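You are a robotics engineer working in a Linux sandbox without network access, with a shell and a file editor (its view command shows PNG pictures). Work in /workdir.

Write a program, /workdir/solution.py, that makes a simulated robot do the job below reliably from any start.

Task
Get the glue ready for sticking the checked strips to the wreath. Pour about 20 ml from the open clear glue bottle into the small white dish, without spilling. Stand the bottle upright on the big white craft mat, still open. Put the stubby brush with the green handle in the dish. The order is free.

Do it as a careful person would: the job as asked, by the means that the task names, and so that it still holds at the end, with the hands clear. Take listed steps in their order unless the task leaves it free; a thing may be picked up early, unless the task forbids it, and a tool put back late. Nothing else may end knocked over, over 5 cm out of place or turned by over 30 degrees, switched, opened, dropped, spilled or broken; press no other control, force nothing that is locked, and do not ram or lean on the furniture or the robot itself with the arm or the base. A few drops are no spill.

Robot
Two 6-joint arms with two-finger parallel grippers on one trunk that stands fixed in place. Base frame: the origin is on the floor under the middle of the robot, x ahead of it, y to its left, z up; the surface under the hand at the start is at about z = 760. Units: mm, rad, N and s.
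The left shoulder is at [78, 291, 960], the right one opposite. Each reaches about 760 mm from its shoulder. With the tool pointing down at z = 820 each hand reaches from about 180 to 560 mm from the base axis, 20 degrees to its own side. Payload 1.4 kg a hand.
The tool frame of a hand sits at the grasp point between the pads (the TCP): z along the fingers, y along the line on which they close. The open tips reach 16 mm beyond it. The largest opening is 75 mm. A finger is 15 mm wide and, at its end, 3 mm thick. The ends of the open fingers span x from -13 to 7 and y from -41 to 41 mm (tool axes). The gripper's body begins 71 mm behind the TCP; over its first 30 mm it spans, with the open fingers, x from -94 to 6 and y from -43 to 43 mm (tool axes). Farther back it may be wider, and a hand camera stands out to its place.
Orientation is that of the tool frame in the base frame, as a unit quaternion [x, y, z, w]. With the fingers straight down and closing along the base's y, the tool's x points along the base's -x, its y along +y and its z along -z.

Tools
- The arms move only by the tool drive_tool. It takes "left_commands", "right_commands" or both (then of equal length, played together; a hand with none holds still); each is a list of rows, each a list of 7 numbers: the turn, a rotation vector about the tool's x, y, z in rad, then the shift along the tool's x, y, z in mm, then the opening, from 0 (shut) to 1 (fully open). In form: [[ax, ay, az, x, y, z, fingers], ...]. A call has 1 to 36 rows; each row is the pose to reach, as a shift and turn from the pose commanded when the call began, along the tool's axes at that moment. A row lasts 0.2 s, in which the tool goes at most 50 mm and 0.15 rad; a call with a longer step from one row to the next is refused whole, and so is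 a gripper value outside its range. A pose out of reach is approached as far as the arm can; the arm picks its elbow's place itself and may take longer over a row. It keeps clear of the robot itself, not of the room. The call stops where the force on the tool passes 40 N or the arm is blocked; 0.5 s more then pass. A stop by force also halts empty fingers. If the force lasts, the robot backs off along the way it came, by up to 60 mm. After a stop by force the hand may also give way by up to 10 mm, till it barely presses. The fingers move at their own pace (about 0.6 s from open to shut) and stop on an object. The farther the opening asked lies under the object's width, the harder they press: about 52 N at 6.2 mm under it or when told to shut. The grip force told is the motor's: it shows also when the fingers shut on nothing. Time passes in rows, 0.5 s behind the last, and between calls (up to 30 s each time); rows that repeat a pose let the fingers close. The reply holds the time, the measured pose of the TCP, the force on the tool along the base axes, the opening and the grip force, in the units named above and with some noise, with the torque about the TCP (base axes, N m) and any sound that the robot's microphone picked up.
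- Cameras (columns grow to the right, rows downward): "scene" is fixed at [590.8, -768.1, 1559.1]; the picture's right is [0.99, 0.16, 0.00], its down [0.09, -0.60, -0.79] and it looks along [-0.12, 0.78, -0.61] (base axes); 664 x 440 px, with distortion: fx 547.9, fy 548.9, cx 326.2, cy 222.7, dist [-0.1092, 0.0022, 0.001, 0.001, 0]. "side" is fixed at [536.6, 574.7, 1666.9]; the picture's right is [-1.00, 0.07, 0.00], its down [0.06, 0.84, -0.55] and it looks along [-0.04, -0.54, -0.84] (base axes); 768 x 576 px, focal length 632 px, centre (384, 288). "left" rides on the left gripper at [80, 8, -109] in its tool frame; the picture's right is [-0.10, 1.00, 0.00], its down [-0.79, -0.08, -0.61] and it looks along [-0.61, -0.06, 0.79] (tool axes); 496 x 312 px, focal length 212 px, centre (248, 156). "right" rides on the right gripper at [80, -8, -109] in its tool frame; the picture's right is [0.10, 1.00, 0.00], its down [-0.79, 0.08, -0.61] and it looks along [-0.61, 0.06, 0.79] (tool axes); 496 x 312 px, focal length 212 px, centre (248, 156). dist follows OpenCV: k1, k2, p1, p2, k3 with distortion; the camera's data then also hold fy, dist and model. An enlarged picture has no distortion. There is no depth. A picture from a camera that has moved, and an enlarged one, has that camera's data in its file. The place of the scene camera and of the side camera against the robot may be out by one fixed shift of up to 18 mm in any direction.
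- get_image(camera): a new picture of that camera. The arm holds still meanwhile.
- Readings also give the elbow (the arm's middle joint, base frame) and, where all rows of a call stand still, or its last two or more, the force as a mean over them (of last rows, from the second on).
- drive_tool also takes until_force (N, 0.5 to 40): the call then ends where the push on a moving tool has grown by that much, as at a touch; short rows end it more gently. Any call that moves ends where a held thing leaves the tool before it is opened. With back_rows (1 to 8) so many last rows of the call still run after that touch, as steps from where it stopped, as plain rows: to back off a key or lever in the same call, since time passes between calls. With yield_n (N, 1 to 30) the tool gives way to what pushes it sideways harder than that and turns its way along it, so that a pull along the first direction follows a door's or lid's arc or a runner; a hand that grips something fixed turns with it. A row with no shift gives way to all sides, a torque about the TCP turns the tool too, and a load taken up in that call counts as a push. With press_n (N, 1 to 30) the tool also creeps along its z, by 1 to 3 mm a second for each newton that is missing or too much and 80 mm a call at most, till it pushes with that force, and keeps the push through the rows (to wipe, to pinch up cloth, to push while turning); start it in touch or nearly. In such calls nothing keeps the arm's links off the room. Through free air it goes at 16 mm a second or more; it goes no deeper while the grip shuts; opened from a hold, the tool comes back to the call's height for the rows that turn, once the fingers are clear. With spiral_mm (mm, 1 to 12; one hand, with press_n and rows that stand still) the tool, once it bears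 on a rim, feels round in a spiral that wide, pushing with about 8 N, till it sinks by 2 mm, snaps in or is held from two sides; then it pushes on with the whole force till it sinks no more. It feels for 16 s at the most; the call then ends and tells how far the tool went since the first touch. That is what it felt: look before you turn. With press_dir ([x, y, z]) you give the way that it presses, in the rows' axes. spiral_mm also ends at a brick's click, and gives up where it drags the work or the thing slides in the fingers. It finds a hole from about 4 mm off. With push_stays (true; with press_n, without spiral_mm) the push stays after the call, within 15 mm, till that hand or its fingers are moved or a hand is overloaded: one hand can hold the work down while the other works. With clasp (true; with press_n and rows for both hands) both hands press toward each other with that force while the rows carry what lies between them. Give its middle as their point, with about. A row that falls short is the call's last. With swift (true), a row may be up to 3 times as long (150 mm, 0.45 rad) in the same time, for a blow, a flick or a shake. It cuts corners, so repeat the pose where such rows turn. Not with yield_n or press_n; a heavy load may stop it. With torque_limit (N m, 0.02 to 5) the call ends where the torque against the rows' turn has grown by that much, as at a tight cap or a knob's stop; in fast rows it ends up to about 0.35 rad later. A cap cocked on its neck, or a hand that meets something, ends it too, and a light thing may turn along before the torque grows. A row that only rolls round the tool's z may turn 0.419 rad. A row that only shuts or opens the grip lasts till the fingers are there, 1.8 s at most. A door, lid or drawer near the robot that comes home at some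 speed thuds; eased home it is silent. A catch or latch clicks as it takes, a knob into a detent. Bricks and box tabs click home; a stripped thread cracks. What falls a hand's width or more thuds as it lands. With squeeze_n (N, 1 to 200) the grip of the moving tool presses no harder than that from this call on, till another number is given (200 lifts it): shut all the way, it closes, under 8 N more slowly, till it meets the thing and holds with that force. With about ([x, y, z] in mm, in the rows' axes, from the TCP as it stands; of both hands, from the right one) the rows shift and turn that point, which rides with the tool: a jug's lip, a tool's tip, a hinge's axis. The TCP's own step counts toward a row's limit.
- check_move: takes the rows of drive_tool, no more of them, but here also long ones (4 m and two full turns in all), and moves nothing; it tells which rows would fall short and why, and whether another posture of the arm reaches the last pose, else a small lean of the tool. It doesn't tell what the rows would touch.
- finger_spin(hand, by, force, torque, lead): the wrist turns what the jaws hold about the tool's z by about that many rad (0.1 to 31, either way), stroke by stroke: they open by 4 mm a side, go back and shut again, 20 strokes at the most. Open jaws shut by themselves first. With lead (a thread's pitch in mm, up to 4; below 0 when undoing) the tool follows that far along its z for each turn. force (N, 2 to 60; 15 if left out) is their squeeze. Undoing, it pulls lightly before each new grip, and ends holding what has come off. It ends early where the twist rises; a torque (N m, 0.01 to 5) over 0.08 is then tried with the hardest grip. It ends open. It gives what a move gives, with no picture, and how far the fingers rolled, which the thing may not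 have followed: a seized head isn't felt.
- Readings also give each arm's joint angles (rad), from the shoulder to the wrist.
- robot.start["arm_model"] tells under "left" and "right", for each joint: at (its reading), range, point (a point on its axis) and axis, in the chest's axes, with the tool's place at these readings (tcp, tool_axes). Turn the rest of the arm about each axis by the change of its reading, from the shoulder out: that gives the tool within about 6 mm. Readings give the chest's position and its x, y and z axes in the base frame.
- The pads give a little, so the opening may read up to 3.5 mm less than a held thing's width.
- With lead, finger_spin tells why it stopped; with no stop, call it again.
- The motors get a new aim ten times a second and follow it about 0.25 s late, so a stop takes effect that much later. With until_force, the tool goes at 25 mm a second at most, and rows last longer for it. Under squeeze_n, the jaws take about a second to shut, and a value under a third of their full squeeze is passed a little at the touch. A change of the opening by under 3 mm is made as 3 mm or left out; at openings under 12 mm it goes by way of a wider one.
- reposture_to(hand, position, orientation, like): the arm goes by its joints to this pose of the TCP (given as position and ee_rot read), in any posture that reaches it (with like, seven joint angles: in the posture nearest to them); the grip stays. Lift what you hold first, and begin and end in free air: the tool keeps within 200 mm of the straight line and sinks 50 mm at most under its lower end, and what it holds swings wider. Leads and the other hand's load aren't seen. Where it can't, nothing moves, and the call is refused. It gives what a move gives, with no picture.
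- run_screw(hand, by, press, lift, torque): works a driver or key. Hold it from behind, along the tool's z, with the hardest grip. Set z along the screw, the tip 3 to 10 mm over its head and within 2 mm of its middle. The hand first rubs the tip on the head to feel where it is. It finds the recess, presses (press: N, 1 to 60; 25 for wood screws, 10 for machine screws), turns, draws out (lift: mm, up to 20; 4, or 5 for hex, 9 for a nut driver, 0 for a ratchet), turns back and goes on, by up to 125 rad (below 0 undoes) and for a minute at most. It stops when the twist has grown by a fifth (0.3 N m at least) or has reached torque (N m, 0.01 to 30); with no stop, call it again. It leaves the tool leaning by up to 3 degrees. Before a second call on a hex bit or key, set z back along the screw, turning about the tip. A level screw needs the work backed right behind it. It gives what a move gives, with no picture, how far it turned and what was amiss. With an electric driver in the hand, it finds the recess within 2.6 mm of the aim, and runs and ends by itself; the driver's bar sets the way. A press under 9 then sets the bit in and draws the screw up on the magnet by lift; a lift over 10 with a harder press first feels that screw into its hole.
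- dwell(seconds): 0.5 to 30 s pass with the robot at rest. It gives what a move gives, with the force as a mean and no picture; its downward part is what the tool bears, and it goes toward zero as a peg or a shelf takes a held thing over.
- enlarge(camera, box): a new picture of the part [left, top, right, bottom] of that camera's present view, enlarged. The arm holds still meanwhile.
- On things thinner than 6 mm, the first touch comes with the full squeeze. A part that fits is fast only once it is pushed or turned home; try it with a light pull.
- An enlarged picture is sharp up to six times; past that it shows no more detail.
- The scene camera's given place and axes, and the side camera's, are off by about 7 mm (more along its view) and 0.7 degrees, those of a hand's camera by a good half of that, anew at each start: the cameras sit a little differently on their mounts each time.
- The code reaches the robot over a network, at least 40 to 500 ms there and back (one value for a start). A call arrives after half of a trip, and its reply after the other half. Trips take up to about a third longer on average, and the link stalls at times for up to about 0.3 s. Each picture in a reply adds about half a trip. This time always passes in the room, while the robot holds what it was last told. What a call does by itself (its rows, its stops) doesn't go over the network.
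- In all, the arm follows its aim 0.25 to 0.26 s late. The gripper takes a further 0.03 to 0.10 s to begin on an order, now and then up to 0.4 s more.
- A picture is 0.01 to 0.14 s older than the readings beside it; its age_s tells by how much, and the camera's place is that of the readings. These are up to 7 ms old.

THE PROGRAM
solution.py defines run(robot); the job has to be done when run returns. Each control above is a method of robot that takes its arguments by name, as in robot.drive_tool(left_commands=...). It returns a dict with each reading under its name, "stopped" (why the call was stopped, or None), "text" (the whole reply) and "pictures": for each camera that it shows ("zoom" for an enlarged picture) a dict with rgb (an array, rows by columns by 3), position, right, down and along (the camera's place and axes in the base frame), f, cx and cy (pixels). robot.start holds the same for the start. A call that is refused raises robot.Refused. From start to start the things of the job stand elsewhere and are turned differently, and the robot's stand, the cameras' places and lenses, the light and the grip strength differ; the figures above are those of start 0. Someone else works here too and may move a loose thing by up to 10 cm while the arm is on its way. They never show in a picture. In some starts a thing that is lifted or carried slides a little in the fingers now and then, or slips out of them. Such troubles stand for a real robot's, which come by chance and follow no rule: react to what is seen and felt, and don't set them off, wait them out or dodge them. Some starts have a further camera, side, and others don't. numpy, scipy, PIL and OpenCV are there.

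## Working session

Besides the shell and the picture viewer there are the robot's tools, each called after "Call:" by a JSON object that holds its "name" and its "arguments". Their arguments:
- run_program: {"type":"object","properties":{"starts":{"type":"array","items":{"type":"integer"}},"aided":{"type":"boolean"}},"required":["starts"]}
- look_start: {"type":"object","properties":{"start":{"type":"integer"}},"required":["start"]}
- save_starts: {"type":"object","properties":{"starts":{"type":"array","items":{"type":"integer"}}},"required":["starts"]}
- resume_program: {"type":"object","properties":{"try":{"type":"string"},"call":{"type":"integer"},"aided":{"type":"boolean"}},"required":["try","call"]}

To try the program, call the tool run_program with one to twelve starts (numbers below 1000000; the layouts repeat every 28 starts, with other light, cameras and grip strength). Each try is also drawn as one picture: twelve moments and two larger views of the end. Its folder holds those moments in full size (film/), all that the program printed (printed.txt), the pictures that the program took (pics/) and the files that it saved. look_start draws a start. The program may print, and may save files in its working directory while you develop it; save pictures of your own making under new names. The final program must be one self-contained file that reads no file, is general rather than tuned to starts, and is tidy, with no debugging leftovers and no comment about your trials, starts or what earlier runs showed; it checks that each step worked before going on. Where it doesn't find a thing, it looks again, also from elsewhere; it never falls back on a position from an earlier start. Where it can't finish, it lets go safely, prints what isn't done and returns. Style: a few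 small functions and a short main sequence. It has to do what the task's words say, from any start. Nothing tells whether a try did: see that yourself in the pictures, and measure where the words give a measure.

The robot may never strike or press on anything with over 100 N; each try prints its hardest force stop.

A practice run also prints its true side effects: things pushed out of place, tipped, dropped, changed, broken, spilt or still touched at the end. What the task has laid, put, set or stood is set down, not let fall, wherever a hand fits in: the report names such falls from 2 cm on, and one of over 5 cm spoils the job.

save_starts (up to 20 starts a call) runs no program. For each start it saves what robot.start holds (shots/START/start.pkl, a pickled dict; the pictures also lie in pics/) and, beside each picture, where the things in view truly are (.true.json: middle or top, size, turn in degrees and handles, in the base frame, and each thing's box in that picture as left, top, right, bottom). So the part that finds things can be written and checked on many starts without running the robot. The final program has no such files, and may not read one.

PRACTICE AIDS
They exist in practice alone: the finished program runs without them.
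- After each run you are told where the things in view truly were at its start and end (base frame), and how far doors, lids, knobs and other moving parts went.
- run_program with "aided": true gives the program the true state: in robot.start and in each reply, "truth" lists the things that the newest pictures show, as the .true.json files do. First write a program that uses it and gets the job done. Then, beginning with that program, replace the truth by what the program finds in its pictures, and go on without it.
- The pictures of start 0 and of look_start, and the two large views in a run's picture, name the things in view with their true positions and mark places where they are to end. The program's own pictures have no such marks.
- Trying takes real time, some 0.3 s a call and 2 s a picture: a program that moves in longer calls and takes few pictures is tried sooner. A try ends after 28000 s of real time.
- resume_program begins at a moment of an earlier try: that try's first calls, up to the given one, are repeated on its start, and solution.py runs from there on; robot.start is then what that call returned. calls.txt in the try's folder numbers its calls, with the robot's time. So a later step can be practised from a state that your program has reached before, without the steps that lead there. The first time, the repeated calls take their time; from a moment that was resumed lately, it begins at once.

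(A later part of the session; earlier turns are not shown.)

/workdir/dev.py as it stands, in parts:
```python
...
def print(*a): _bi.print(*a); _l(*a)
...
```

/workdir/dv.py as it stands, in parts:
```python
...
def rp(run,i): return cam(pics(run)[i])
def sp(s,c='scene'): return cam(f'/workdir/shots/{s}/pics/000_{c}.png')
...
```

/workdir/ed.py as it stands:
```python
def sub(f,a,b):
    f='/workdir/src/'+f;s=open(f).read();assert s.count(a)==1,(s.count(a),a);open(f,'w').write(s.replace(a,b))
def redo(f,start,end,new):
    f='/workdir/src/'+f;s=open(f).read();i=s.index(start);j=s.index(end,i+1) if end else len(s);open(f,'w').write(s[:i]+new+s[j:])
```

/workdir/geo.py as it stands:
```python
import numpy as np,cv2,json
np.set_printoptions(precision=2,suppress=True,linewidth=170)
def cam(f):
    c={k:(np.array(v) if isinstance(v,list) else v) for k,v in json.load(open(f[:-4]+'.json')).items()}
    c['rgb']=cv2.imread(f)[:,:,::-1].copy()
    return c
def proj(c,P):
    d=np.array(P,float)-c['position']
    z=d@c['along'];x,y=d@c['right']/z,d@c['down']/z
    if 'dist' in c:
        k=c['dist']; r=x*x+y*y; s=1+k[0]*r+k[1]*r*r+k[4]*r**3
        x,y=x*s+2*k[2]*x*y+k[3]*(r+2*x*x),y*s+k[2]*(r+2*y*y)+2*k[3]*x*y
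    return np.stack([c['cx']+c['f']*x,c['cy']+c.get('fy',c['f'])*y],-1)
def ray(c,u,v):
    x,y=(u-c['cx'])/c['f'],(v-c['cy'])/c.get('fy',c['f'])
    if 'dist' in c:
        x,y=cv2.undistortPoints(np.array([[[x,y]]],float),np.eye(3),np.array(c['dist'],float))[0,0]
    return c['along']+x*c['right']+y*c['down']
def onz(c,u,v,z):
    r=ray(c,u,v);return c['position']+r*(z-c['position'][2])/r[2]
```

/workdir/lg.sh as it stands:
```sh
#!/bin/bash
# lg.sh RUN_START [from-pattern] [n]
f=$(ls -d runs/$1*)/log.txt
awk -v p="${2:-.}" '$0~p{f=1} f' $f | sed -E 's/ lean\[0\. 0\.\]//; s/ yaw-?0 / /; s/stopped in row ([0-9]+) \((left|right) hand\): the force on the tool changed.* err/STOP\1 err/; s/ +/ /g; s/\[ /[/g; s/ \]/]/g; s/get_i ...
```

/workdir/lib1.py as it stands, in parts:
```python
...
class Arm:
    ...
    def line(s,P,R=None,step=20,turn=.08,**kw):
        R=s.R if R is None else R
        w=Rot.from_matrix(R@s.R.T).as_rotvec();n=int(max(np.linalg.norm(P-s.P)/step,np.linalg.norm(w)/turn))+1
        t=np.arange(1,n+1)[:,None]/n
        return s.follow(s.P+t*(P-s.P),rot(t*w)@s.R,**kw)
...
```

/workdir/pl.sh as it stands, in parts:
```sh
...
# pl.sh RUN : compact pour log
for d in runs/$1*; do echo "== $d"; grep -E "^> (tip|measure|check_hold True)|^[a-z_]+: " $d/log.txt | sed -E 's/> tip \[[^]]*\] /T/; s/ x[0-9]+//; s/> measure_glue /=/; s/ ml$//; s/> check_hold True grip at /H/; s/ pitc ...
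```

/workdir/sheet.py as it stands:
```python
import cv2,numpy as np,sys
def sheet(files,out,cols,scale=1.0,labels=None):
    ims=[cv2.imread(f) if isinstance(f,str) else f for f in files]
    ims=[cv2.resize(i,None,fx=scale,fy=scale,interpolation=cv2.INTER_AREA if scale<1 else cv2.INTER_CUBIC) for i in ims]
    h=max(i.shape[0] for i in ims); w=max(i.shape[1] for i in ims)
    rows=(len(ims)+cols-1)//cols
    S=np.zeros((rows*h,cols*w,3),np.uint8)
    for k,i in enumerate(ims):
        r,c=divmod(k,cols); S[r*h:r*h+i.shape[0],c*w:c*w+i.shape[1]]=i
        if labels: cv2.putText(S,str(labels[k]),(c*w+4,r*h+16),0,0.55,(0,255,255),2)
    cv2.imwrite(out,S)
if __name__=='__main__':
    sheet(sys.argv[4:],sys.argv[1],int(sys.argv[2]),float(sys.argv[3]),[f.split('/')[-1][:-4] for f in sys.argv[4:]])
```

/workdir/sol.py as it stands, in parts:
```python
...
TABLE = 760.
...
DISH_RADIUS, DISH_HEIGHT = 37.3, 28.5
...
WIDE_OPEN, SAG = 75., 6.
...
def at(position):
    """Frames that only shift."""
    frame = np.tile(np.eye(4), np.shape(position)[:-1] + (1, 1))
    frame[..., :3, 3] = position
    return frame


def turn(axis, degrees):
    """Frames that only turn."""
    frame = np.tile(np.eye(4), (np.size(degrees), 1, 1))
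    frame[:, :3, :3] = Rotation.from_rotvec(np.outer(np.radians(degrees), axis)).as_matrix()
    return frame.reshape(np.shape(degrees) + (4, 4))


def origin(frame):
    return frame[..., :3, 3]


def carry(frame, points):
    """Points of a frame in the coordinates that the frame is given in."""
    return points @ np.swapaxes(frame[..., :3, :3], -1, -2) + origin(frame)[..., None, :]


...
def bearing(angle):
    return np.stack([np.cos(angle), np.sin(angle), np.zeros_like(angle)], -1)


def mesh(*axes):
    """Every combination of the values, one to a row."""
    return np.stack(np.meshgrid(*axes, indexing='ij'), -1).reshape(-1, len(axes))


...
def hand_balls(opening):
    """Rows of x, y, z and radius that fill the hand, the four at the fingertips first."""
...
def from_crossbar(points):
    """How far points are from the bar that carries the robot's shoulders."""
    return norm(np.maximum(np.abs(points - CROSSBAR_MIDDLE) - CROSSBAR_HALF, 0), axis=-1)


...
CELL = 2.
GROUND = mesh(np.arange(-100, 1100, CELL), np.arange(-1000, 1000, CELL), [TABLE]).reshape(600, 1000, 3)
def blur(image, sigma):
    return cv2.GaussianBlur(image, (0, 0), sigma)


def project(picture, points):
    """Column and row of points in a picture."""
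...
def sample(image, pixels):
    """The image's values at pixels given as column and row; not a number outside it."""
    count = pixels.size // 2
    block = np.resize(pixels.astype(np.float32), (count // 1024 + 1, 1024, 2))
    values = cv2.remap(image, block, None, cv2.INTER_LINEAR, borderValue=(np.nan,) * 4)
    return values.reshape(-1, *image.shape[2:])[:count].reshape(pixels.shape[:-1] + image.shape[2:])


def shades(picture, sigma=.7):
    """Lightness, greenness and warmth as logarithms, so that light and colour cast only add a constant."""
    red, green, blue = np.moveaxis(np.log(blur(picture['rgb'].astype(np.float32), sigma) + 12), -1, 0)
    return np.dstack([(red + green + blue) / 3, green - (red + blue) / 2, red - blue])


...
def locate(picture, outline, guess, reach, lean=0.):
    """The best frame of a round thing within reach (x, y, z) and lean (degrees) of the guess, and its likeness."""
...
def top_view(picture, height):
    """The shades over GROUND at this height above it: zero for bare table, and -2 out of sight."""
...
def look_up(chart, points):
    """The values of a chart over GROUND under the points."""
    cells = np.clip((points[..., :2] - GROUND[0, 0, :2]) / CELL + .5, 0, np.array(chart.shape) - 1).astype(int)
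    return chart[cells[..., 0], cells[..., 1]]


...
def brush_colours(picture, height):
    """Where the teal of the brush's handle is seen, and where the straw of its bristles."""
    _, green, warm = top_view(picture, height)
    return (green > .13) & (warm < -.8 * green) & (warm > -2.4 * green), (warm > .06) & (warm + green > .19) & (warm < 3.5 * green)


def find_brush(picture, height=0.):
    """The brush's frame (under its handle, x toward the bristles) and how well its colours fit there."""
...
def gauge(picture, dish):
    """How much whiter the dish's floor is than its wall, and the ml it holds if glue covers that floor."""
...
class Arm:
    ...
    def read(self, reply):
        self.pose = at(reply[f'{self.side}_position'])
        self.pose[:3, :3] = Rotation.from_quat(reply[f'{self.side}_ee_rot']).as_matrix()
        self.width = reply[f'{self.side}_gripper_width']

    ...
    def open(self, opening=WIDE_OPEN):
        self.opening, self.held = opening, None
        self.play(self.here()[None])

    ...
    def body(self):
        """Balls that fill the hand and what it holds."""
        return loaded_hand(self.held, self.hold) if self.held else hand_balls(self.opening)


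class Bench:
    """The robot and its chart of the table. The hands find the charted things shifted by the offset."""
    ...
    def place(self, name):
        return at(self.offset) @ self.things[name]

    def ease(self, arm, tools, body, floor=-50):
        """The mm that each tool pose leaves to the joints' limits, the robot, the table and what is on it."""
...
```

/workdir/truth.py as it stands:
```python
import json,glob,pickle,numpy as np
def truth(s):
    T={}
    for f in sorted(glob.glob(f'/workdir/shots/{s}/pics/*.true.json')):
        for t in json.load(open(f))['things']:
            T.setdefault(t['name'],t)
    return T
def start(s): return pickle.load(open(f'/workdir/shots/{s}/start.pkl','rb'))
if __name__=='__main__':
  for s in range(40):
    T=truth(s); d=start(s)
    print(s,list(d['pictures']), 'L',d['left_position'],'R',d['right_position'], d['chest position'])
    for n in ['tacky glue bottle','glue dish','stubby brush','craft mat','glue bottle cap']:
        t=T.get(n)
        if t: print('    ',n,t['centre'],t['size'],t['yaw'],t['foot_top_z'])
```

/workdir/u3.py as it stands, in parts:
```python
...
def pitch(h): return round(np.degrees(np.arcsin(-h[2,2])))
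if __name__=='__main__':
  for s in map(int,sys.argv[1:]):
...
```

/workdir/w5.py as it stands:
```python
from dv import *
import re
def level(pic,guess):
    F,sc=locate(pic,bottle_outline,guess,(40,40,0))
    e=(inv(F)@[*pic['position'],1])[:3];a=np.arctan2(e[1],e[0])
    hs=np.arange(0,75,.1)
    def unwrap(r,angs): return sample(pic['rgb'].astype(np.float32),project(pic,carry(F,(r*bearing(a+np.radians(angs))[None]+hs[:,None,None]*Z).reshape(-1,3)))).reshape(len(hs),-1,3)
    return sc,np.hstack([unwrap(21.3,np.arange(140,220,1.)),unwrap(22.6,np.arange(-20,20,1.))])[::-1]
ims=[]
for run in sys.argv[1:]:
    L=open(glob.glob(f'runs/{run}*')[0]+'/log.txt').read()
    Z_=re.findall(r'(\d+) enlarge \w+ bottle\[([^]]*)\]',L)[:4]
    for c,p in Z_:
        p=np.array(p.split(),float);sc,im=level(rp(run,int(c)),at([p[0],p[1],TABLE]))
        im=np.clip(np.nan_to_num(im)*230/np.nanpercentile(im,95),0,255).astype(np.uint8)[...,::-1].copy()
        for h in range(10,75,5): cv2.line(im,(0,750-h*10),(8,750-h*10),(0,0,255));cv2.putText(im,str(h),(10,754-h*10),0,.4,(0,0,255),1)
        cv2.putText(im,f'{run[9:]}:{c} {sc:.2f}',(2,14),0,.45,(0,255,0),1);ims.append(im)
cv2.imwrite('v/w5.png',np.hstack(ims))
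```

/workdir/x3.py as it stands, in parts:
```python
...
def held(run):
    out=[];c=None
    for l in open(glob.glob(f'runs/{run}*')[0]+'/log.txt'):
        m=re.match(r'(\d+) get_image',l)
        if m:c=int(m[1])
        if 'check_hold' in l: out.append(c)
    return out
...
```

```bash
cd /workdir && ./lg.sh 015_start26 "^38 right" 30 | grep -v "locate bottle\|check_hold False\|offset"; cat > y1.py <<'E'
# gauge sheet: dish crops with fitted shore, for each dip of a run
from dv import *
import re
def crops(run):
    L=open(glob.glob(f'runs/{run}*')[0]+'/log.txt').read().split('\n')
    out=[];call=None;F=None
    for l in L:
        m=re.match(r'(\d+) get_image',l)
        if m: call=int(m[1])
        m=re.match(r'> locate dish \S+ \[([^]]*)\](?: lean\[([^]]*)\])?',l)
        if m:
            p=np.array(m[1].split(),float);ln=np.array((m[2] or '0 0').split(),float)
            F=at(p);F[:3,:3]=Rotation.from_rotvec([-ln[1],ln[0],0],degrees=True).as_matrix()
        if l.startswith('> measure_glue'): out.append((call,F.copy(),l.split()[2]))
    return out
if __name__=='__main__':
    rows=[]
    for run in sys.argv[1:]:
        row=[]
        for call,F,ml in crops(run)[-6:]:
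            pic=rp(run,call);u,v=project(pic,origin(F)+14*Z).astype(int);h=52
            im=cv2.copyMakeBorder(pic['rgb'][...,::-1],h,h,h,h,0)[v:v+2*h,u:u+2*h]
            im=cv2.resize(im,None,fx=2.5,fy=2.5,interpolation=cv2.INTER_CUBIC)
            cv2.putText(im,f'{run[9:]}:{call} {ml} {gauge(pic,F)[1]:.1f}',(2,14),0,.5,(0,0,255),1);row.append(im)
        rows.append(np.hstack(row))
    cv2.imwrite('v/a.png',np.vstack(rows))
E
python y1.py 015_start26 015_start10 015_start21 015_start24 && python w5.py 015_start26 015_start10 015_start21 015_start24
```

```text
(no output)
```

View /workdir/v/a.png

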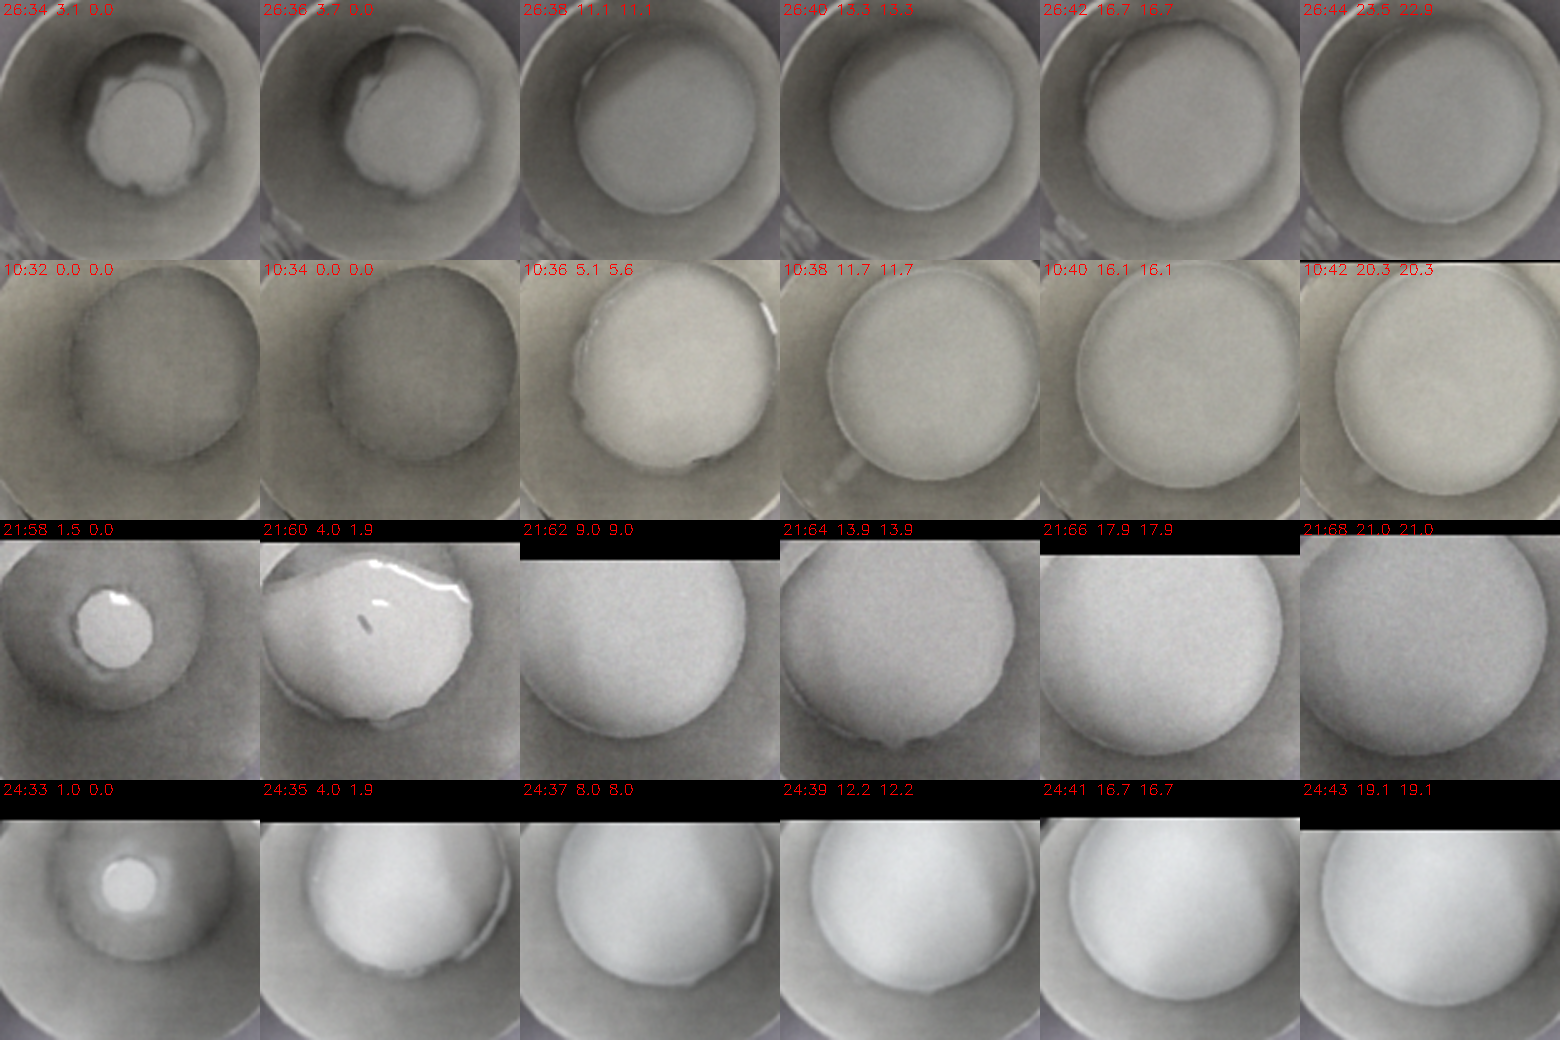

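View /workdir/v/w5.png

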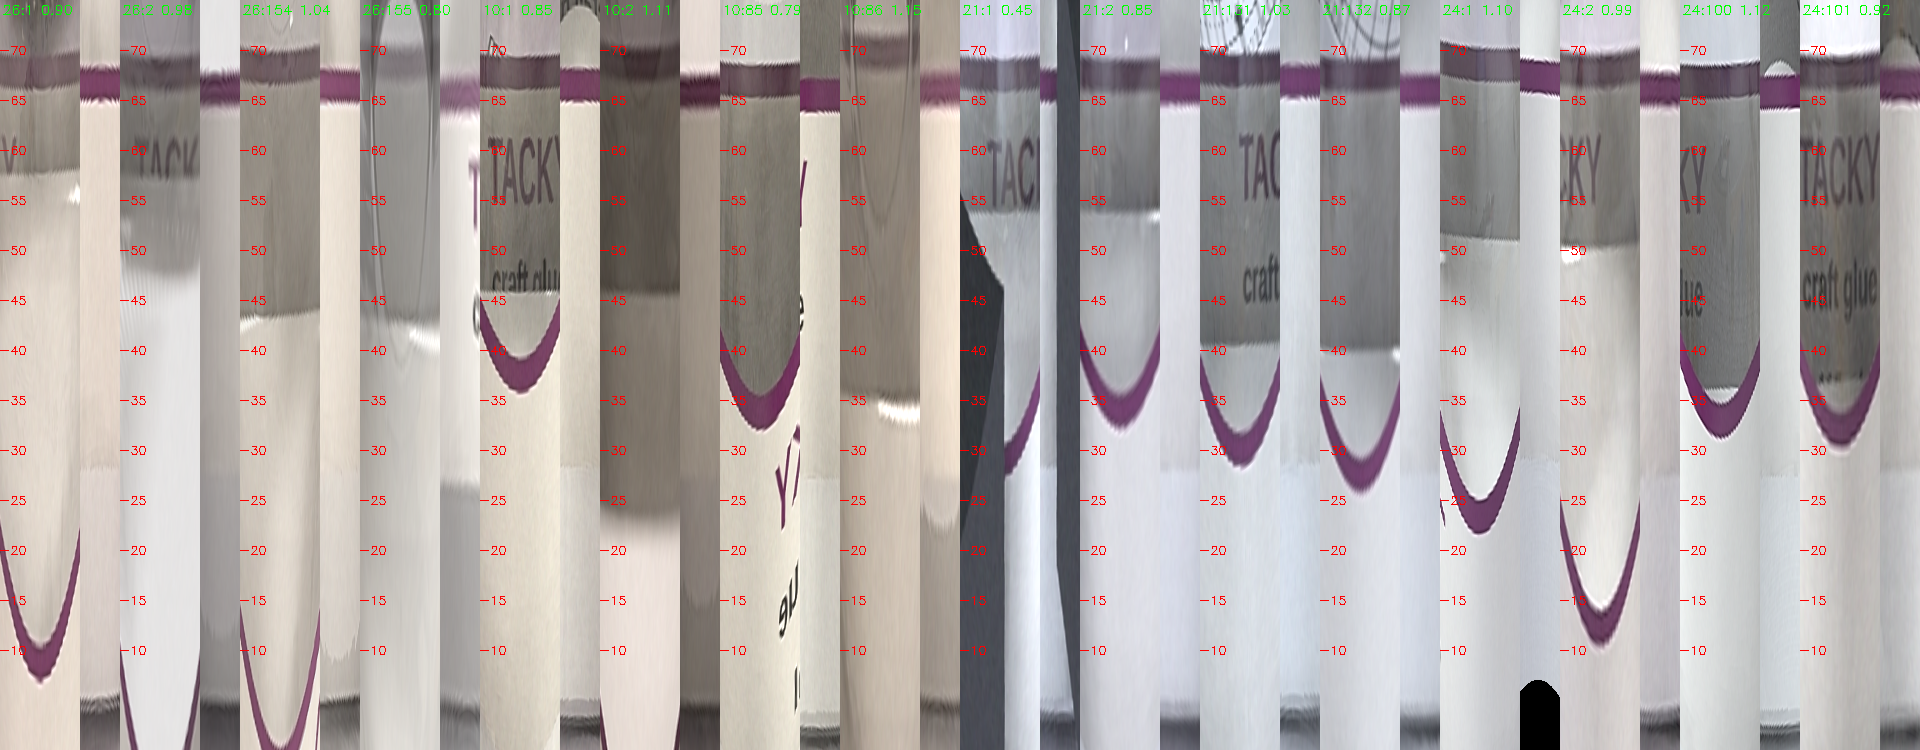

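```bash
cd /workdir && ls runs | tr '\n' ' ' && cat > y2.py <<'E'
from dv import *
from y1 import crops
def gauge2(picture,dish,prior=.02,full=False):
    depths=np.arange(0,18,.1)
    white=shades(picture,.7)@np.float32([1,0,-3])
    ang=np.radians(np.arange(0,360,5.))
    eye=origin(inv(dish)@at(picture['position']))
    shifts=mesh(np.arange(-2,2.1,.25),np.arange(-2,2.1,.25),[0])
    def ring(d,extra): return (23+.52*d[:,None,None]+extra)*bearing(ang)+(4.5+d[:,None,None])*Z
    pts=ring(depths,0)
    cross=pts+(eye-pts)*((DISH_HEIGHT-pts[...,2:])/(eye[2]-pts[...,2:]))
    vis=norm(cross[...,:2],axis=-1)<DISH_RADIUS-5
    a,b=(sample(white,project(picture,carry(dish,(ring(depths,e)[None]+shifts[:,None,None]).reshape(-1,3)))).reshape(len(shifts),len(depths),-1) for e in(-.8,.8))
    st=np.where(vis,np.clip(a-b,-.15,.15),np.nan)
    sc=np.nanmean(st,-1)*(1-prior*(shifts**2).sum(1))[:,None]
    i,j=np.unravel_index(np.nanargmax(sc),sc.shape)
    d=depths[j];r=23+.52*d
    v=np.pi*d*(23**2+23*r+r*r)/3000
    return (v,shifts[i,:2],np.isfinite(st[i,j]).mean(),sc[i,j]) if full else v
if __name__=='__main__':
    for run in sys.argv[1:]:
        print(run,end=': ')
        for call,F,ml in crops(run)[-5:]:
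            pic=rp(run,call);v,s,vis,sc=gauge2(pic,F,full=True);print(f'{ml}>{v:.1f}',end='  ')
        print(s,f'{vis:.2f} {sc:.3f}')
E
python y2.py 013_start0 013_start3 013_start4 013_start21 014_start9 015_start26 015_start10 015_start21 015_start24 2>&1 | grep -v Warn | grep -v nanmean
cat > y3.py <<'E'
from dv import *
import re
def level(pic,guess):
    F,sc=locate(pic,bottle_outline,guess,(40,40,0))
    e=(inv(F)@[*pic['position'],1])[:3];a=np.arctan2(e[1],e[0])
    hs=np.arange(20,78,.1)
    im=sample(shades(pic,1),project(pic,carry(F,(21.6*bearing(a+np.radians(np.arange(165,195,1.)))[None]+hs[:,None,None]*Z).reshape(-1,3)))).reshape(len(hs),-1,3)
    p=np.median(im,1)
    g=ndimage.gaussian_filter1d(p[:,1],8);m=hs>63;band=hs[m][g[m].argmin()]
    el=np.arctan2(e[2]-66,norm(e[:2]));near=66-44*np.tan(el)
    dl=-ndimage.gaussian_filter1d(p[:,0],4,order=1);m=(hs<63)&(hs>max(near+2.5,24))
    return sc,band,hs[m][dl[m].argmax()],dl[m].max()*10
for run in sys.argv[1:]:
    L=open(glob.glob(f'runs/{run}*')[0]+'/log.txt').read()
    Z_=re.findall(r'(\d+) enlarge (\w+) bottle\[([^]]*)\]',L);Z_=Z_[:len(Z_)*2//3]
    print(run,end=': ')
    for c,cm,p in Z_:
        p=np.array(p.split(),float);sc,b,l,g=level(rp(run,int(c)),at([p[0],p[1],TABLE]));print(f'{cm} {l-b:.1f}({g:.2f})',end='  ')
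    print()
E
python y3.py 013_start0 013_start3 013_start4 013_start21 014_start9 015_start26 015_start10 015_start21 015_start24
```

```text
003_start0 004_start2 005_start0 006_start0 007_start20 008_start20 009_start9 010_start20 011_start18 011_start3 011_start4 011_start9 012_start20 013_start0 013_start18 013_start21 013_start3 013_start4 013_start9 014_start10 014_start14 014_start18 014_start21 014_start24 014_start26 014_start27 014_start9 015_start10 015_start21 015_start24 015_start26 013_start0: 4.0>1.5  12.7>13.8  12.7>9.3  17.9>13.8  19.1>16.8  [-1.  1.] 0.75 0.123
013_start3: 7.5>8.9  13.3>13.8  14.4>13.6  14.4>14.7  19.1>20.4  [0.25 0.25] 0.64 0.120
013_start4: 3.4>0.0  8.0>10.1  14.4>16.1  17.9>18.9  19.7>21.7  [0.5 0. ] 0.75 0.132
013_start21: 3.8>0.0  5.6>2.9  13.9>13.3  17.9>17.5  22.2>22.4  [0.  0.5] 0.74 0.137
014_start9: 4.0>1.7  4.0>1.9  11.7>12.0  15.0>14.9  19.1>18.7  [-0.25  0.  ] 0.71 0.148
015_start26: 3.7>0.0  11.1>9.5  13.3>13.8  16.7>11.8  23.5>22.4  [0.5 1. ] 1.00 0.119
015_start10: 0.0>1.0  5.1>4.8  11.7>10.1  16.1>15.2  20.3>17.7  [0.75 0.75] 0.76 0.145
015_start21: 4.0>0.0  9.0>9.1  13.9>12.2  17.9>18.7  21.0>21.2  [0.25 0.5 ] 0.67 0.145
015_start24: 4.0>0.8  8.0>9.9  12.2>14.9  16.7>16.1  19.1>20.7  [0.   0.75] 0.71 0.143
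013_start0: side -11.6(0.22)  scene -11.6(0.18)  side -26.3(0.23)  scene -26.1(0.16)  
013_start3: side -7.7(0.20)  scene -14.9(0.22)  side -21.3(0.33)  scene -21.4(0.21)  
013_start4: side -25.3(0.07)  scene -16.2(0.15)  side -29.5(0.10)  scene -29.0(0.24)  
013_start21: side -13.9(0.22)  scene -13.7(0.21)  side -28.6(0.27)  scene -28.7(0.25)  
014_start9: side -13.8(0.26)  scene -13.8(0.19)  side -26.1(0.34)  scene -26.0(0.14)  
015_start26: side -10.3(0.17)  scene -10.6(0.14)  side -24.9(0.25)  scene -25.9(0.14)  
015_start10: side -21.9(0.42)  scene -23.1(0.16)  side -14.7(0.01)  scene -35.0(0.30)  
015_start21: side -13.9(0.22)  scene -13.7(0.21)  side -27.6(0.27)  scene -27.5(0.22)  
015_start24: side -17.6(0.28)  scene -17.9(0.25)  side -30.2(0.21)  scene -31.0(0.18)  
```

```bash
cd /workdir && sed -i 's/\.astype(int);h=52/.astype(int);h=65/; s/fx=2.5,fy=2.5/fx=2,fy=2/' y1.py && python y1.py 013_start0 013_start3 013_start4 014_start9
```

```text
(no output)
```

View /workdir/v/a.png

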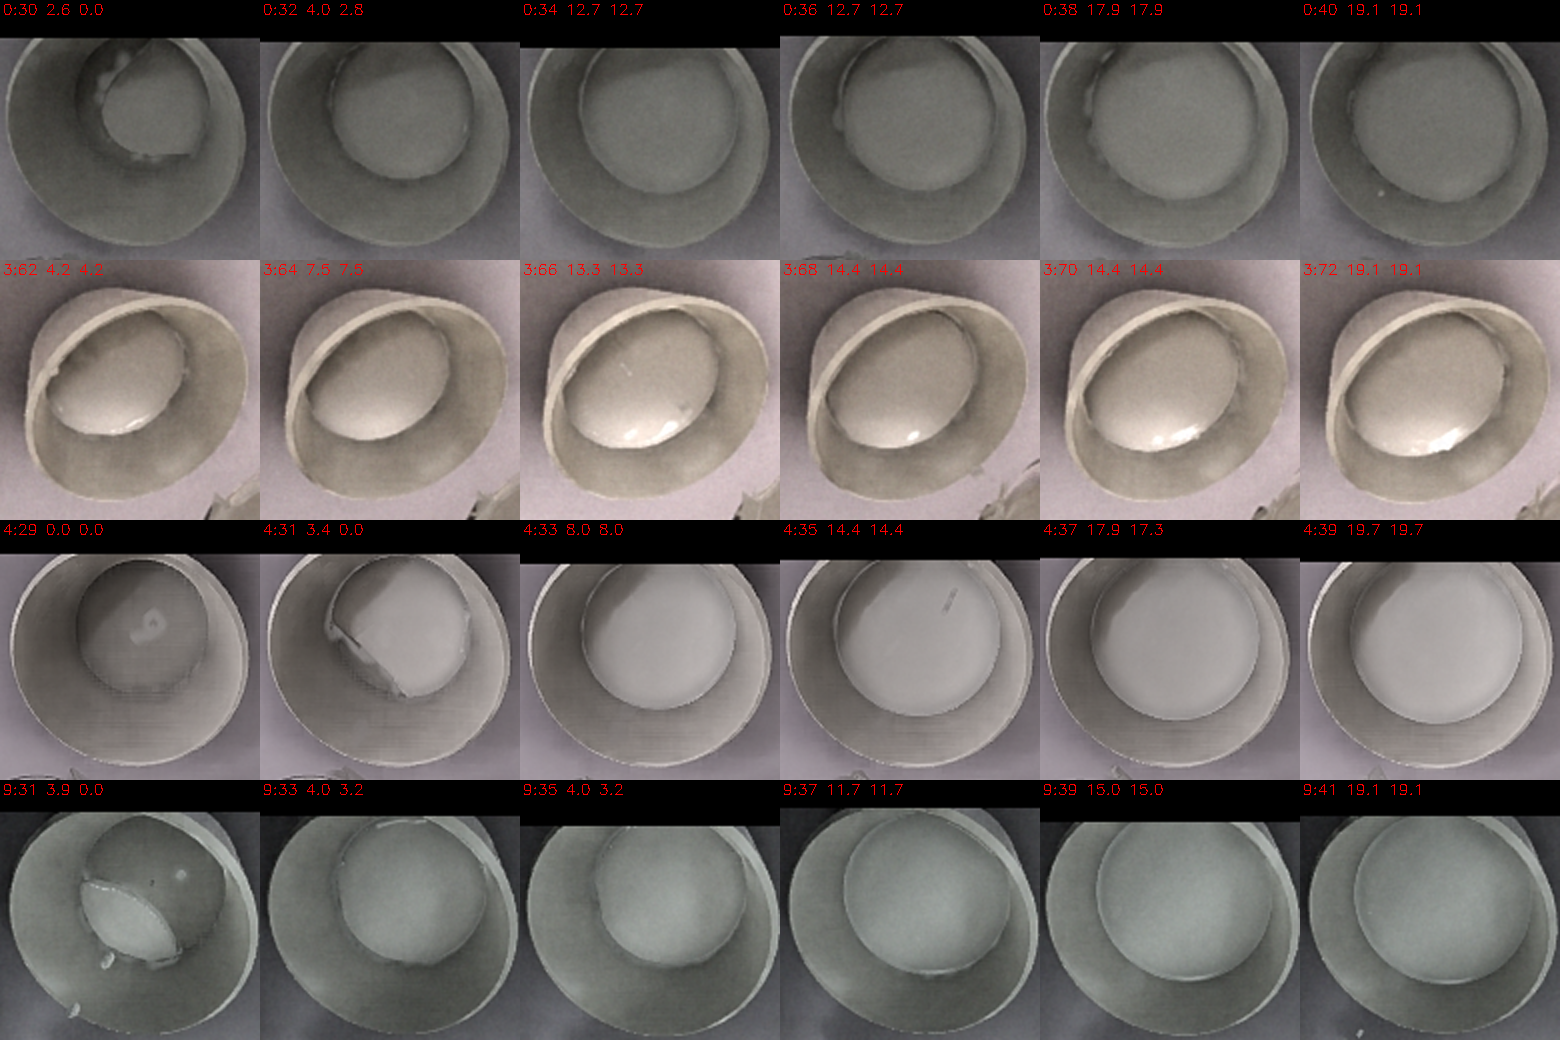

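```bash
cd /workdir && cat > y4.py <<'E'
from dv import *
ims=[]
for a in sys.argv[1:]:
    run,cs=a.split(':')
    for c in cs.split(','):
        im=rp(run,int(c))['rgb'][...,::-1].copy();im=cv2.resize(im,(496,312),interpolation=cv2.INTER_AREA);cv2.putText(im,run[9:]+':'+c,(4,14),0,.5,(0,0,255),1);ims.append(im)
while len(ims)%3: ims.append(ims[0]*0)
cv2.imwrite('v/a.png',np.vstack([np.hstack(ims[i:i+3]) for i in range(0,len(ims),3)]))
E
python y4.py 015_start26:63,65,74,78,86,92; python - <<'E'
import sys;sys.path.insert(0,'/workdir')
from dv import *
for s in range(28):
    T=truth(s) if callable(truth) else None
    b=T['stubby brush'] if isinstance(T,dict) else [t for t in T if t['name']=='stubby brush'][0]
    if b['centre'][0]<270: print(s,np.array(b['centre']).round(),b['yaw'])
E
for d in runs/01[1345]*; do echo -n "$d: "; grep -oh "brush\[[0-9 -]* 767\]" $d/log.txt | uniq | tr '\n' ' '; grep -oh "dish\[[0-9 -]* 775\]" $d/log.txt | uniq | tr '\n' ' '; echo; done
```

```text
1 [262.  -7. 767.] 80.0
4 [ 203. -148.  767.] -94.0
7 [269. -89. 767.] -72.0
10 [ 237. -176.  767.] 150.0
13 [211. -40. 767.] 161.0
18 [ 221. -410.  767.] -160.0
21 [ 206. -252.  767.] -81.0
24 [228.  15. 767.] -15.0
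26 [ 220. -104.  767.] 40.0
runs/011_start18: 
runs/011_start3: 
runs/011_start4: 
runs/011_start9: 
runs/013_start0: brush[381 -19 767] dish[399 126 775] dish[399 125 775] 
runs/013_start18: brush[221 -410 767] brush[235 -463 767] dish[348 -180 775] dish[347 -182 775] 
runs/013_start21: brush[206 -252 767] brush[220 -191 767] dish[378 -195 775] 
runs/013_start3: brush[579 -220 767] dish[438 -5 775] dish[437 -5 775] dish[437 -6 775] dish[437 -5 775] dish[436 -2 775] 
runs/013_start4: brush[203 -148 767] dish[425 6 775] dish[418 -2 775] 
runs/013_start9: brush[338 49 767] dish[211 163 775] 
runs/014_start10: brush[237 -176 767] brush[183 -149 767] dish[412 -104 775] 
runs/014_start14: brush[393 -52 767] dish[351 66 775] 
runs/014_start18: brush[221 -410 767] dish[348 -180 775] dish[343 -187 775] 
runs/014_start21: brush[206 -252 767] dish[378 -195 775] 
runs/014_start24: brush[228 15 767] brush[195 28 767] brush[153 41 767] dish[223 222 775] 
runs/014_start26: brush[220 -104 767] dish[348 143 775] 
runs/014_start27: brush[353 21 767] brush[353 22 767] dish[240 203 775] 
runs/014_start9: brush[338 49 767] dish[211 163 775] 
runs/015_start10: brush[237 -176 767] dish[412 -104 775] 
runs/015_start21: brush[206 -252 767] brush[214 -251 767] dish[378 -195 775] dish[378 -194 775] 
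runs/015_start24: brush[228 15 767] brush[268 -12 767] dish[223 222 775] 
runs/015_start26: brush[220 -104 767] brush[157 -174 767] dish[348 143 775] grep: runs/011_start18/log.txt: No such file or directory
grep: runs/011_start18/log.txt: No such file or directory
grep: runs/011_start3/log.txt: No such file or directory
grep: runs/011_start3/log.txt: No such file or directory
grep: runs/011_start4/log.txt: No such file or directory
grep: runs/011_start4/log.txt: No such file or directory
grep: runs/011_start9/log.txt: No such file or directory
grep: runs/011_start9/log.txt: No such file or directory
```

View /workdir/v/a.png

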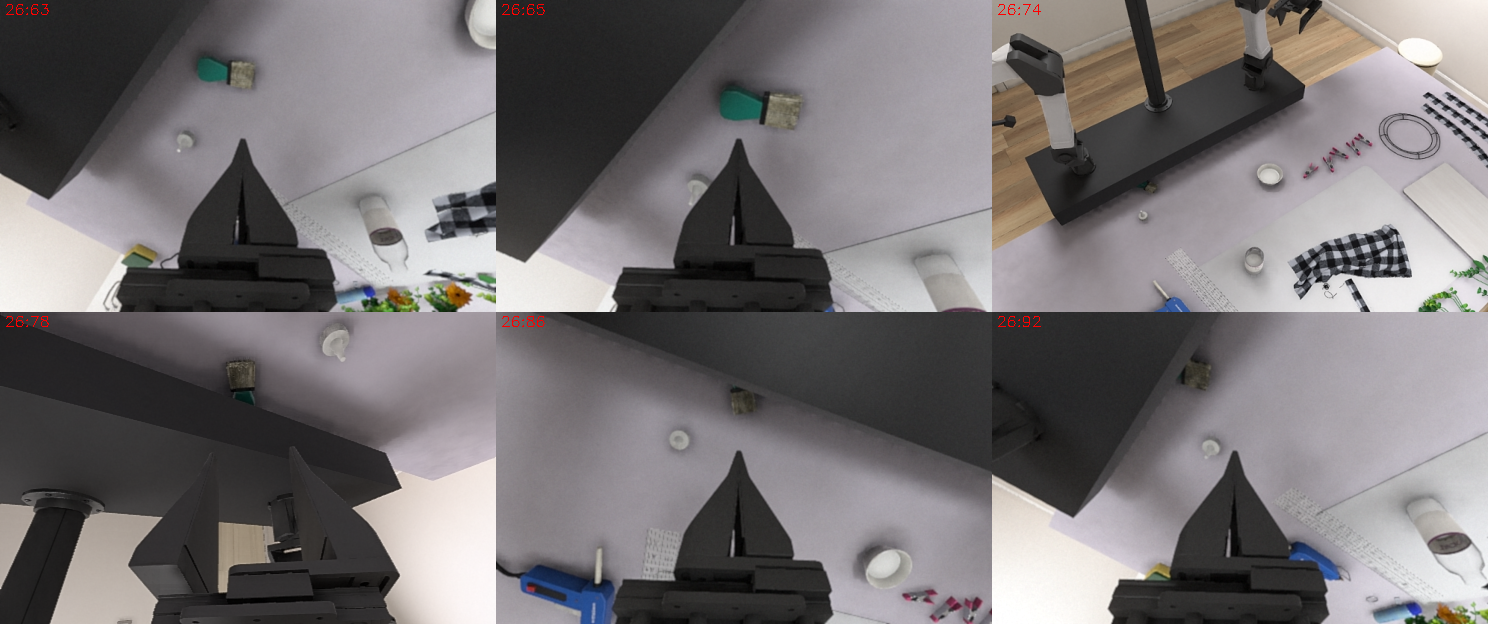

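```bash
cd /workdir && cat u5.py; cat > y5.py <<'E'
from dv import *
class R:
    def __init__(s,k): s.start=start(k)
b=Bench(R(26));b.offset=SAG*Z
PO=mesh([-40,-20,0,20,40],[-14,0,14],[55,70,85,100,115,125],[0,180])
def ways(along,entry):
    h=turn(Z,PO[:,0])@turn(X,PO[:,1])@turn(Y,90+PO[:,2])@turn(Z,PO[:,3])@at([2,0,-10])
    return np.stack([at([entry,0,143])@h,at([entry,0,90])@h,at([entry,0,53])@h,at([entry,0,25])@h,at([entry,0,8])@h,at([along,0,8])@h],1)
def gap(W,op):
    best=-99
    for arm in b.arms:
        T=b.place('brush')@W;body=hand_balls(op)
        e=b.ease(arm,T,body).min(1)
        c=(from_crossbar(carry(T,body[:,:3]))-body[:,3]).min((1,2))
        best=max(best,np.where(e>-2,c,-99).max())
    return best
for name,vs,sk in [('plain',[(-4.5,-4.5)],20),('skew',[(-4.5,-4.5)],40),('ends',[(-4.5,-4.5),(44,44)],40),('slide',[(-4.5,-4.5),(44,44),(-10,-36),(46,72)],40)]:
    print(name,end=' least middle x: ')
    for yaw in 0,30,60,90,120,150,180:
        lo=None
        for x in range(225,115,-5):
            b.things['brush']=at([x,-120,TABLE])@turn(Z,yaw)@at(-18*X)
            g=max(gap(ways(*v)[np.abs(PO[:,0])==s],op) for v in vs for s,op in((0,50),(20,54),(40,66)) if s<=sk)
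            if g<9: break
            lo=x
        print(f'{yaw}:{lo}',end='  ')
    print()
E
python y5.py
```

```text
from u3 import *
for s,pos in [(21,None),(4,None),(18,None),(26,None),(13,None),(24,None),(10,(183,-149,159)),(24,(153,41,-28)),(24,(185,41,-90)),(18,(150,-470,0))]:
    b=bench_for(s,'side' if s in(18,27) else 'scene');t=time.time()
    if pos: b.things['brush']=at([pos[0],pos[1],TABLE])@turn(Z,pos[2])@at(-17.8*X)
    b.things['bottle']=at([600,-150,TABLE])
    for name, radius, top in ('bottle', BOTTLE_RADIUS + 10, BOTTLE_HEIGHT), ('dish', DISH_RADIUS, DISH_HEIGHT):
        b.obstacles[name] = norm(GROUND - origin(b.things[name]), axis=-1) - radius, top
    ends, body = origin(b.things['brush'] @ DRAWN), hand_balls(0)
    room = [look_up(b.obstacles[name][0], ends) for name in ('dish', 'bottle', 'caps')]
    costs = DRAW_COSTS - (np.minimum(np.min(room, 0), 65) + np.minimum(from_crossbar(ends + b.offset + 60 * Z), 110)) / 2
    out=f"{s} {origin(b.things['brush'])[:2].round()} d{from_crossbar(origin(b.place('brush')) + 60 * Z):.0f}"
    for arm in b.arms:
        arm.opening=0;e,m=b.rate(arm,'brush',DRAW_WAYS,body);k=(m-costs).argmax()
        out+=f" | {arm.side[0]} {(m-costs)[k]:.0f} {DRAWS[k].astype(int)} e{e[k]:.0f} v{b.view(arm,'brush',b.place('brush')@DRAW_WAYS[k,:3]).round(1)} to{ends[k,:2].astype(int)} r{np.min(room,0)[k]:.0f}"
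    print(out,f'{time.time()-t:.1f}s')
plain least middle x: 0:200  30:200  60:210  90:210  120:185  150:165  180:155  
skew least middle x: 0:200  30:200  60:200  90:205  120:180  150:165  180:155  
ends least middle x: 0:150  30:160  60:175  90:205  120:180  150:165  180:155  
slide least middle x: 0:145  30:155  60:175  90:205  120:175  150:155  180:145  
```

```bash
cd /workdir && cat > y6.py <<'E'
from dv import *
ims=[]
for run,c,h in [('015_start26',65,6),('015_start24',76,3),('015_start10',61,0.5),('015_start21',100,3)]:
    pic=rp(run,c);F,_=find_brush(pic,h)
    P=mesh(np.arange(-30,30,.2),np.arange(-35,75,.2),[7])[:,[1,0,2]]
    im=np.nan_to_num(sample(pic['rgb'][...,::-1].astype(np.float32),project(pic,carry(F,P)))).reshape(300,550,3).astype(np.uint8).copy()
    for x in range(-30,75,10): cv2.line(im,((x+35)*5,0),((x+35)*5,300),(0,0,255) if x==0 else (90,90,90),1)
    for y in range(-20,30,10): cv2.line(im,(0,(y+30)*5),(550,(y+30)*5),(0,0,255) if y==0 else (90,90,90),1)
    ims.append(im)
cv2.imwrite('v/a.png',np.vstack([np.hstack(ims[:2]),np.hstack(ims[2:])]))
E
python y6.py; grep -n "get_image" runs/014_start24/log.txt | tail -32 | head -30 | cut -c1-80 | tr '\n' ';'
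```

```text
2180:597 get_image left bottle[408 175 819]/138/2;2185:600 get_image left bottle[515 312 888]/-171/2;2194:607 get_image left bottle[533 315 820]/-170/0 mat[447 520 761]/-45/0;2198:609 get_image scene;2203:610 get_image scene;2208:612 get_image left;2213:614 get_image left brush[195 28 767]/-16/0;2218:617 get_image scene brush[153 41 767]/-28/0;2222:618 get_image side;2229:622 get_image left;2235:626 get_image scene;2239:627 get_image side;2246:631 get_image left;2252:635 get_image scene;2256:636 get_image side;2261:638 get_image left;2266:640 get_image left;2271:642 get_image left;2277:645 get_image right;2282:647 get_image right;2287:649 get_image right;2295:654 get_image left;2301:658 get_image scene;2305:659 get_image side;2310:661 get_image left;2315:663 get_image left;2320:665 get_image left;2326:668 get_image right;2331:670 get_image right;2336:672 get_image right;
```

View /workdir/v/a.png

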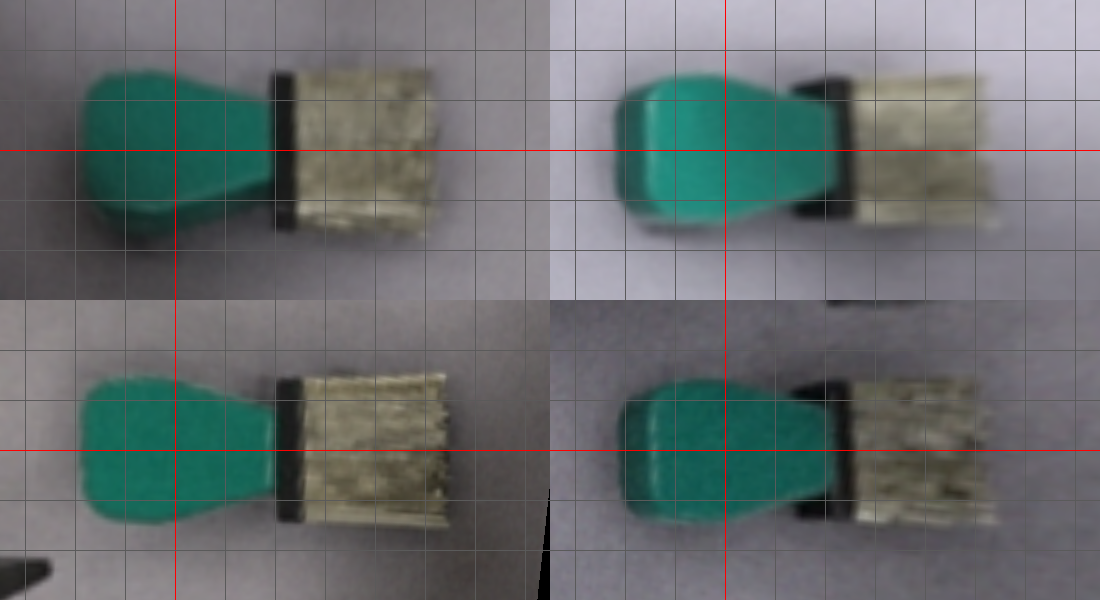

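```bash
cd /workdir && cp -r src src_v3 && cp sol.py sol_v3.py && python - <<'E'
from ed import *
redo('b_vision.py','def brush_colours','def find_bottle','''def brush_colours(picture, height):
    """Where the teal of the brush's handle is seen, where the straw of its bristles, and where the crossbar may hide it."""
    light, green, warm = top_view(picture, height)
    teal = (green > .13) & (warm < -.8 * green) & (warm > -2.4 * green)
    straw = (warm > .06) & (warm + green > .19) & (warm < 3.5 * green)
    return teal, straw, (light < -.9) & (from_crossbar(GROUND + 60 * Z) < 35) & (GROUND[..., 0] > 80) & ~teal & ~straw


def find_brush(picture, height=0.):
    """The brush's frame (under its handle, x toward the bristles) and how well its colours fit there."""
    teal, straw, hidden = brush_colours(picture, height + 7)
    chart = blur(np.dstack([teal + .3 * hidden, straw + .3 * hidden, teal | straw]), 1.2)
    plan = mesh(np.arange(-25, 60, 4), np.arange(-22, 23, 4), [0])
    along, across = plan[:, 0], np.abs(plan[:, 1])
    handle, bristles = (np.abs(along) < 20) & (across < 15 - .2 * np.abs(along)), (np.abs(along - 39) < 15) & (across < 15)
    outside = (np.abs(along - 17) > 40) | (across > 20)
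    weights = np.stack([.55 * handle / handle.sum(), .55 * bristles / bristles.sum(), -1 * outside / outside.sum()], -1)
    frames = [at([0, 0, TABLE])[None]]
    for colour, middle in (teal, 0), (straw, 39):
        blobs = ndimage.label(colour)[0]
        for blob in np.flatnonzero(np.abs(np.bincount(blobs.ravel()) * CELL ** 2 - 1300) < 1100):
            frames.append(at(GROUND[blobs == blob].mean(0)) @ turn(Z, np.arange(0, 360, 8)) @ at(-middle * X))
    frames, nudges = np.vstack(frames), mesh(*[np.arange(-3, 4)] * 3)
    for step in 3, 1.5, .7, 0:
        fits = (look_up(chart, carry(frames, plan)) * weights).sum((1, 2))
        best = frames[fits.argmax()]
        frames = best @ at(step * nudges * (X + Y) + 17 * X) @ turn(Z, 2 * step * nudges[:, 2]) @ at(-17 * X)
    return at(height * Z) @ best, fits.max()


''')
E
./mk.sh; cat > y7.py <<'E'
from dv import *
import sol_v3 as O,re
def tb(s): 
    T=truth(s);b=T['stubby brush'] if isinstance(T,dict) else [t for t in T if t['name']=='stubby brush'][0];return b
def mid(F): return origin(F@at(17*X))[:2]
def yaw(F): return np.degrees(np.arctan2(F[1,0],F[0,0]))
def wrap(a): return (a+180)%360-180
def second(pic,F):
    u,v=project(pic,origin(F@at(17*X))).astype(int);p=dict(pic);p['rgb']=pic['rgb'].copy();r=int(55*pic['f']/norm(origin(F)-pic['position']))
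    p['rgb'][max(v-r,0):v+r,max(u-r,0):u+r]=128
    return find_brush(p)[1]
t=time.time();rows=[]
for s in range(40):
    for c in 'scene','side':
        try: pic=sp(s,c)
        except Exception: continue
        b=tb(s);F,sc=find_brush(pic);G,so=O.find_brush(pic)
        d=norm(mid(F)-b['centre'][:2])
        rows.append((s,c,sc,so,d,wrap(yaw(F)-b['yaw']),np.nan if G is None else norm(mid(F)-mid(G)),second(pic,F) if d<40 else sc))
print(time.time()-t)
ok=[r for r in rows if r[4]<40]
print('true',len(ok),np.percentile([r[2] for r in ok],[0,5,25,50,100]),'yaw err',np.percentile([abs(r[5]) for r in ok],[50,90,100]),'vs old',np.nanpercentile([r[6] for r in ok],[50,90,100]))
print('false',np.sort([r[7] for r in rows])[-8:])
for r in rows:
    if r[2]<.65 or r[4]>40 or abs(r[5])>10: print(r[:2],np.array(r[2:]))
E
python y7.py
```

```text
Traceback (most recent call last):
  File "/workdir/y7.py", line 17, in <module>
    b=tb(s);F,sc=find_brush(pic);G,so=O.find_brush(pic)
                 ~~~~~~~~~~^^^^^
  File "/workdir/sol.py", line 345, in find_brush
    fits = (look_up(chart, carry(frames, plan)) * weights).sum((1, 2))
            ~~~~~~~^^^^^^^^^^^^^^^^^^^^^^^^^^^^
  File "/workdir/sol.py", line 275, in look_up
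    cells = np.clip((points[..., :2] - GROUND[0, 0, :2]) / CELL + .5, 0, np.array(chart.shape) - 1).astype(int)
            ~~~~~~~^^^^^^^^^^^^^^^^^^^^^^^^^^^^^^^^^^^^^^^^^^^^^^^^^^^^^^^^^^^^^^^^^^^^^^^^^^^^^^^^
ValueError: operands could not be broadcast together with shapes (406,264,2) () (3,) 
```

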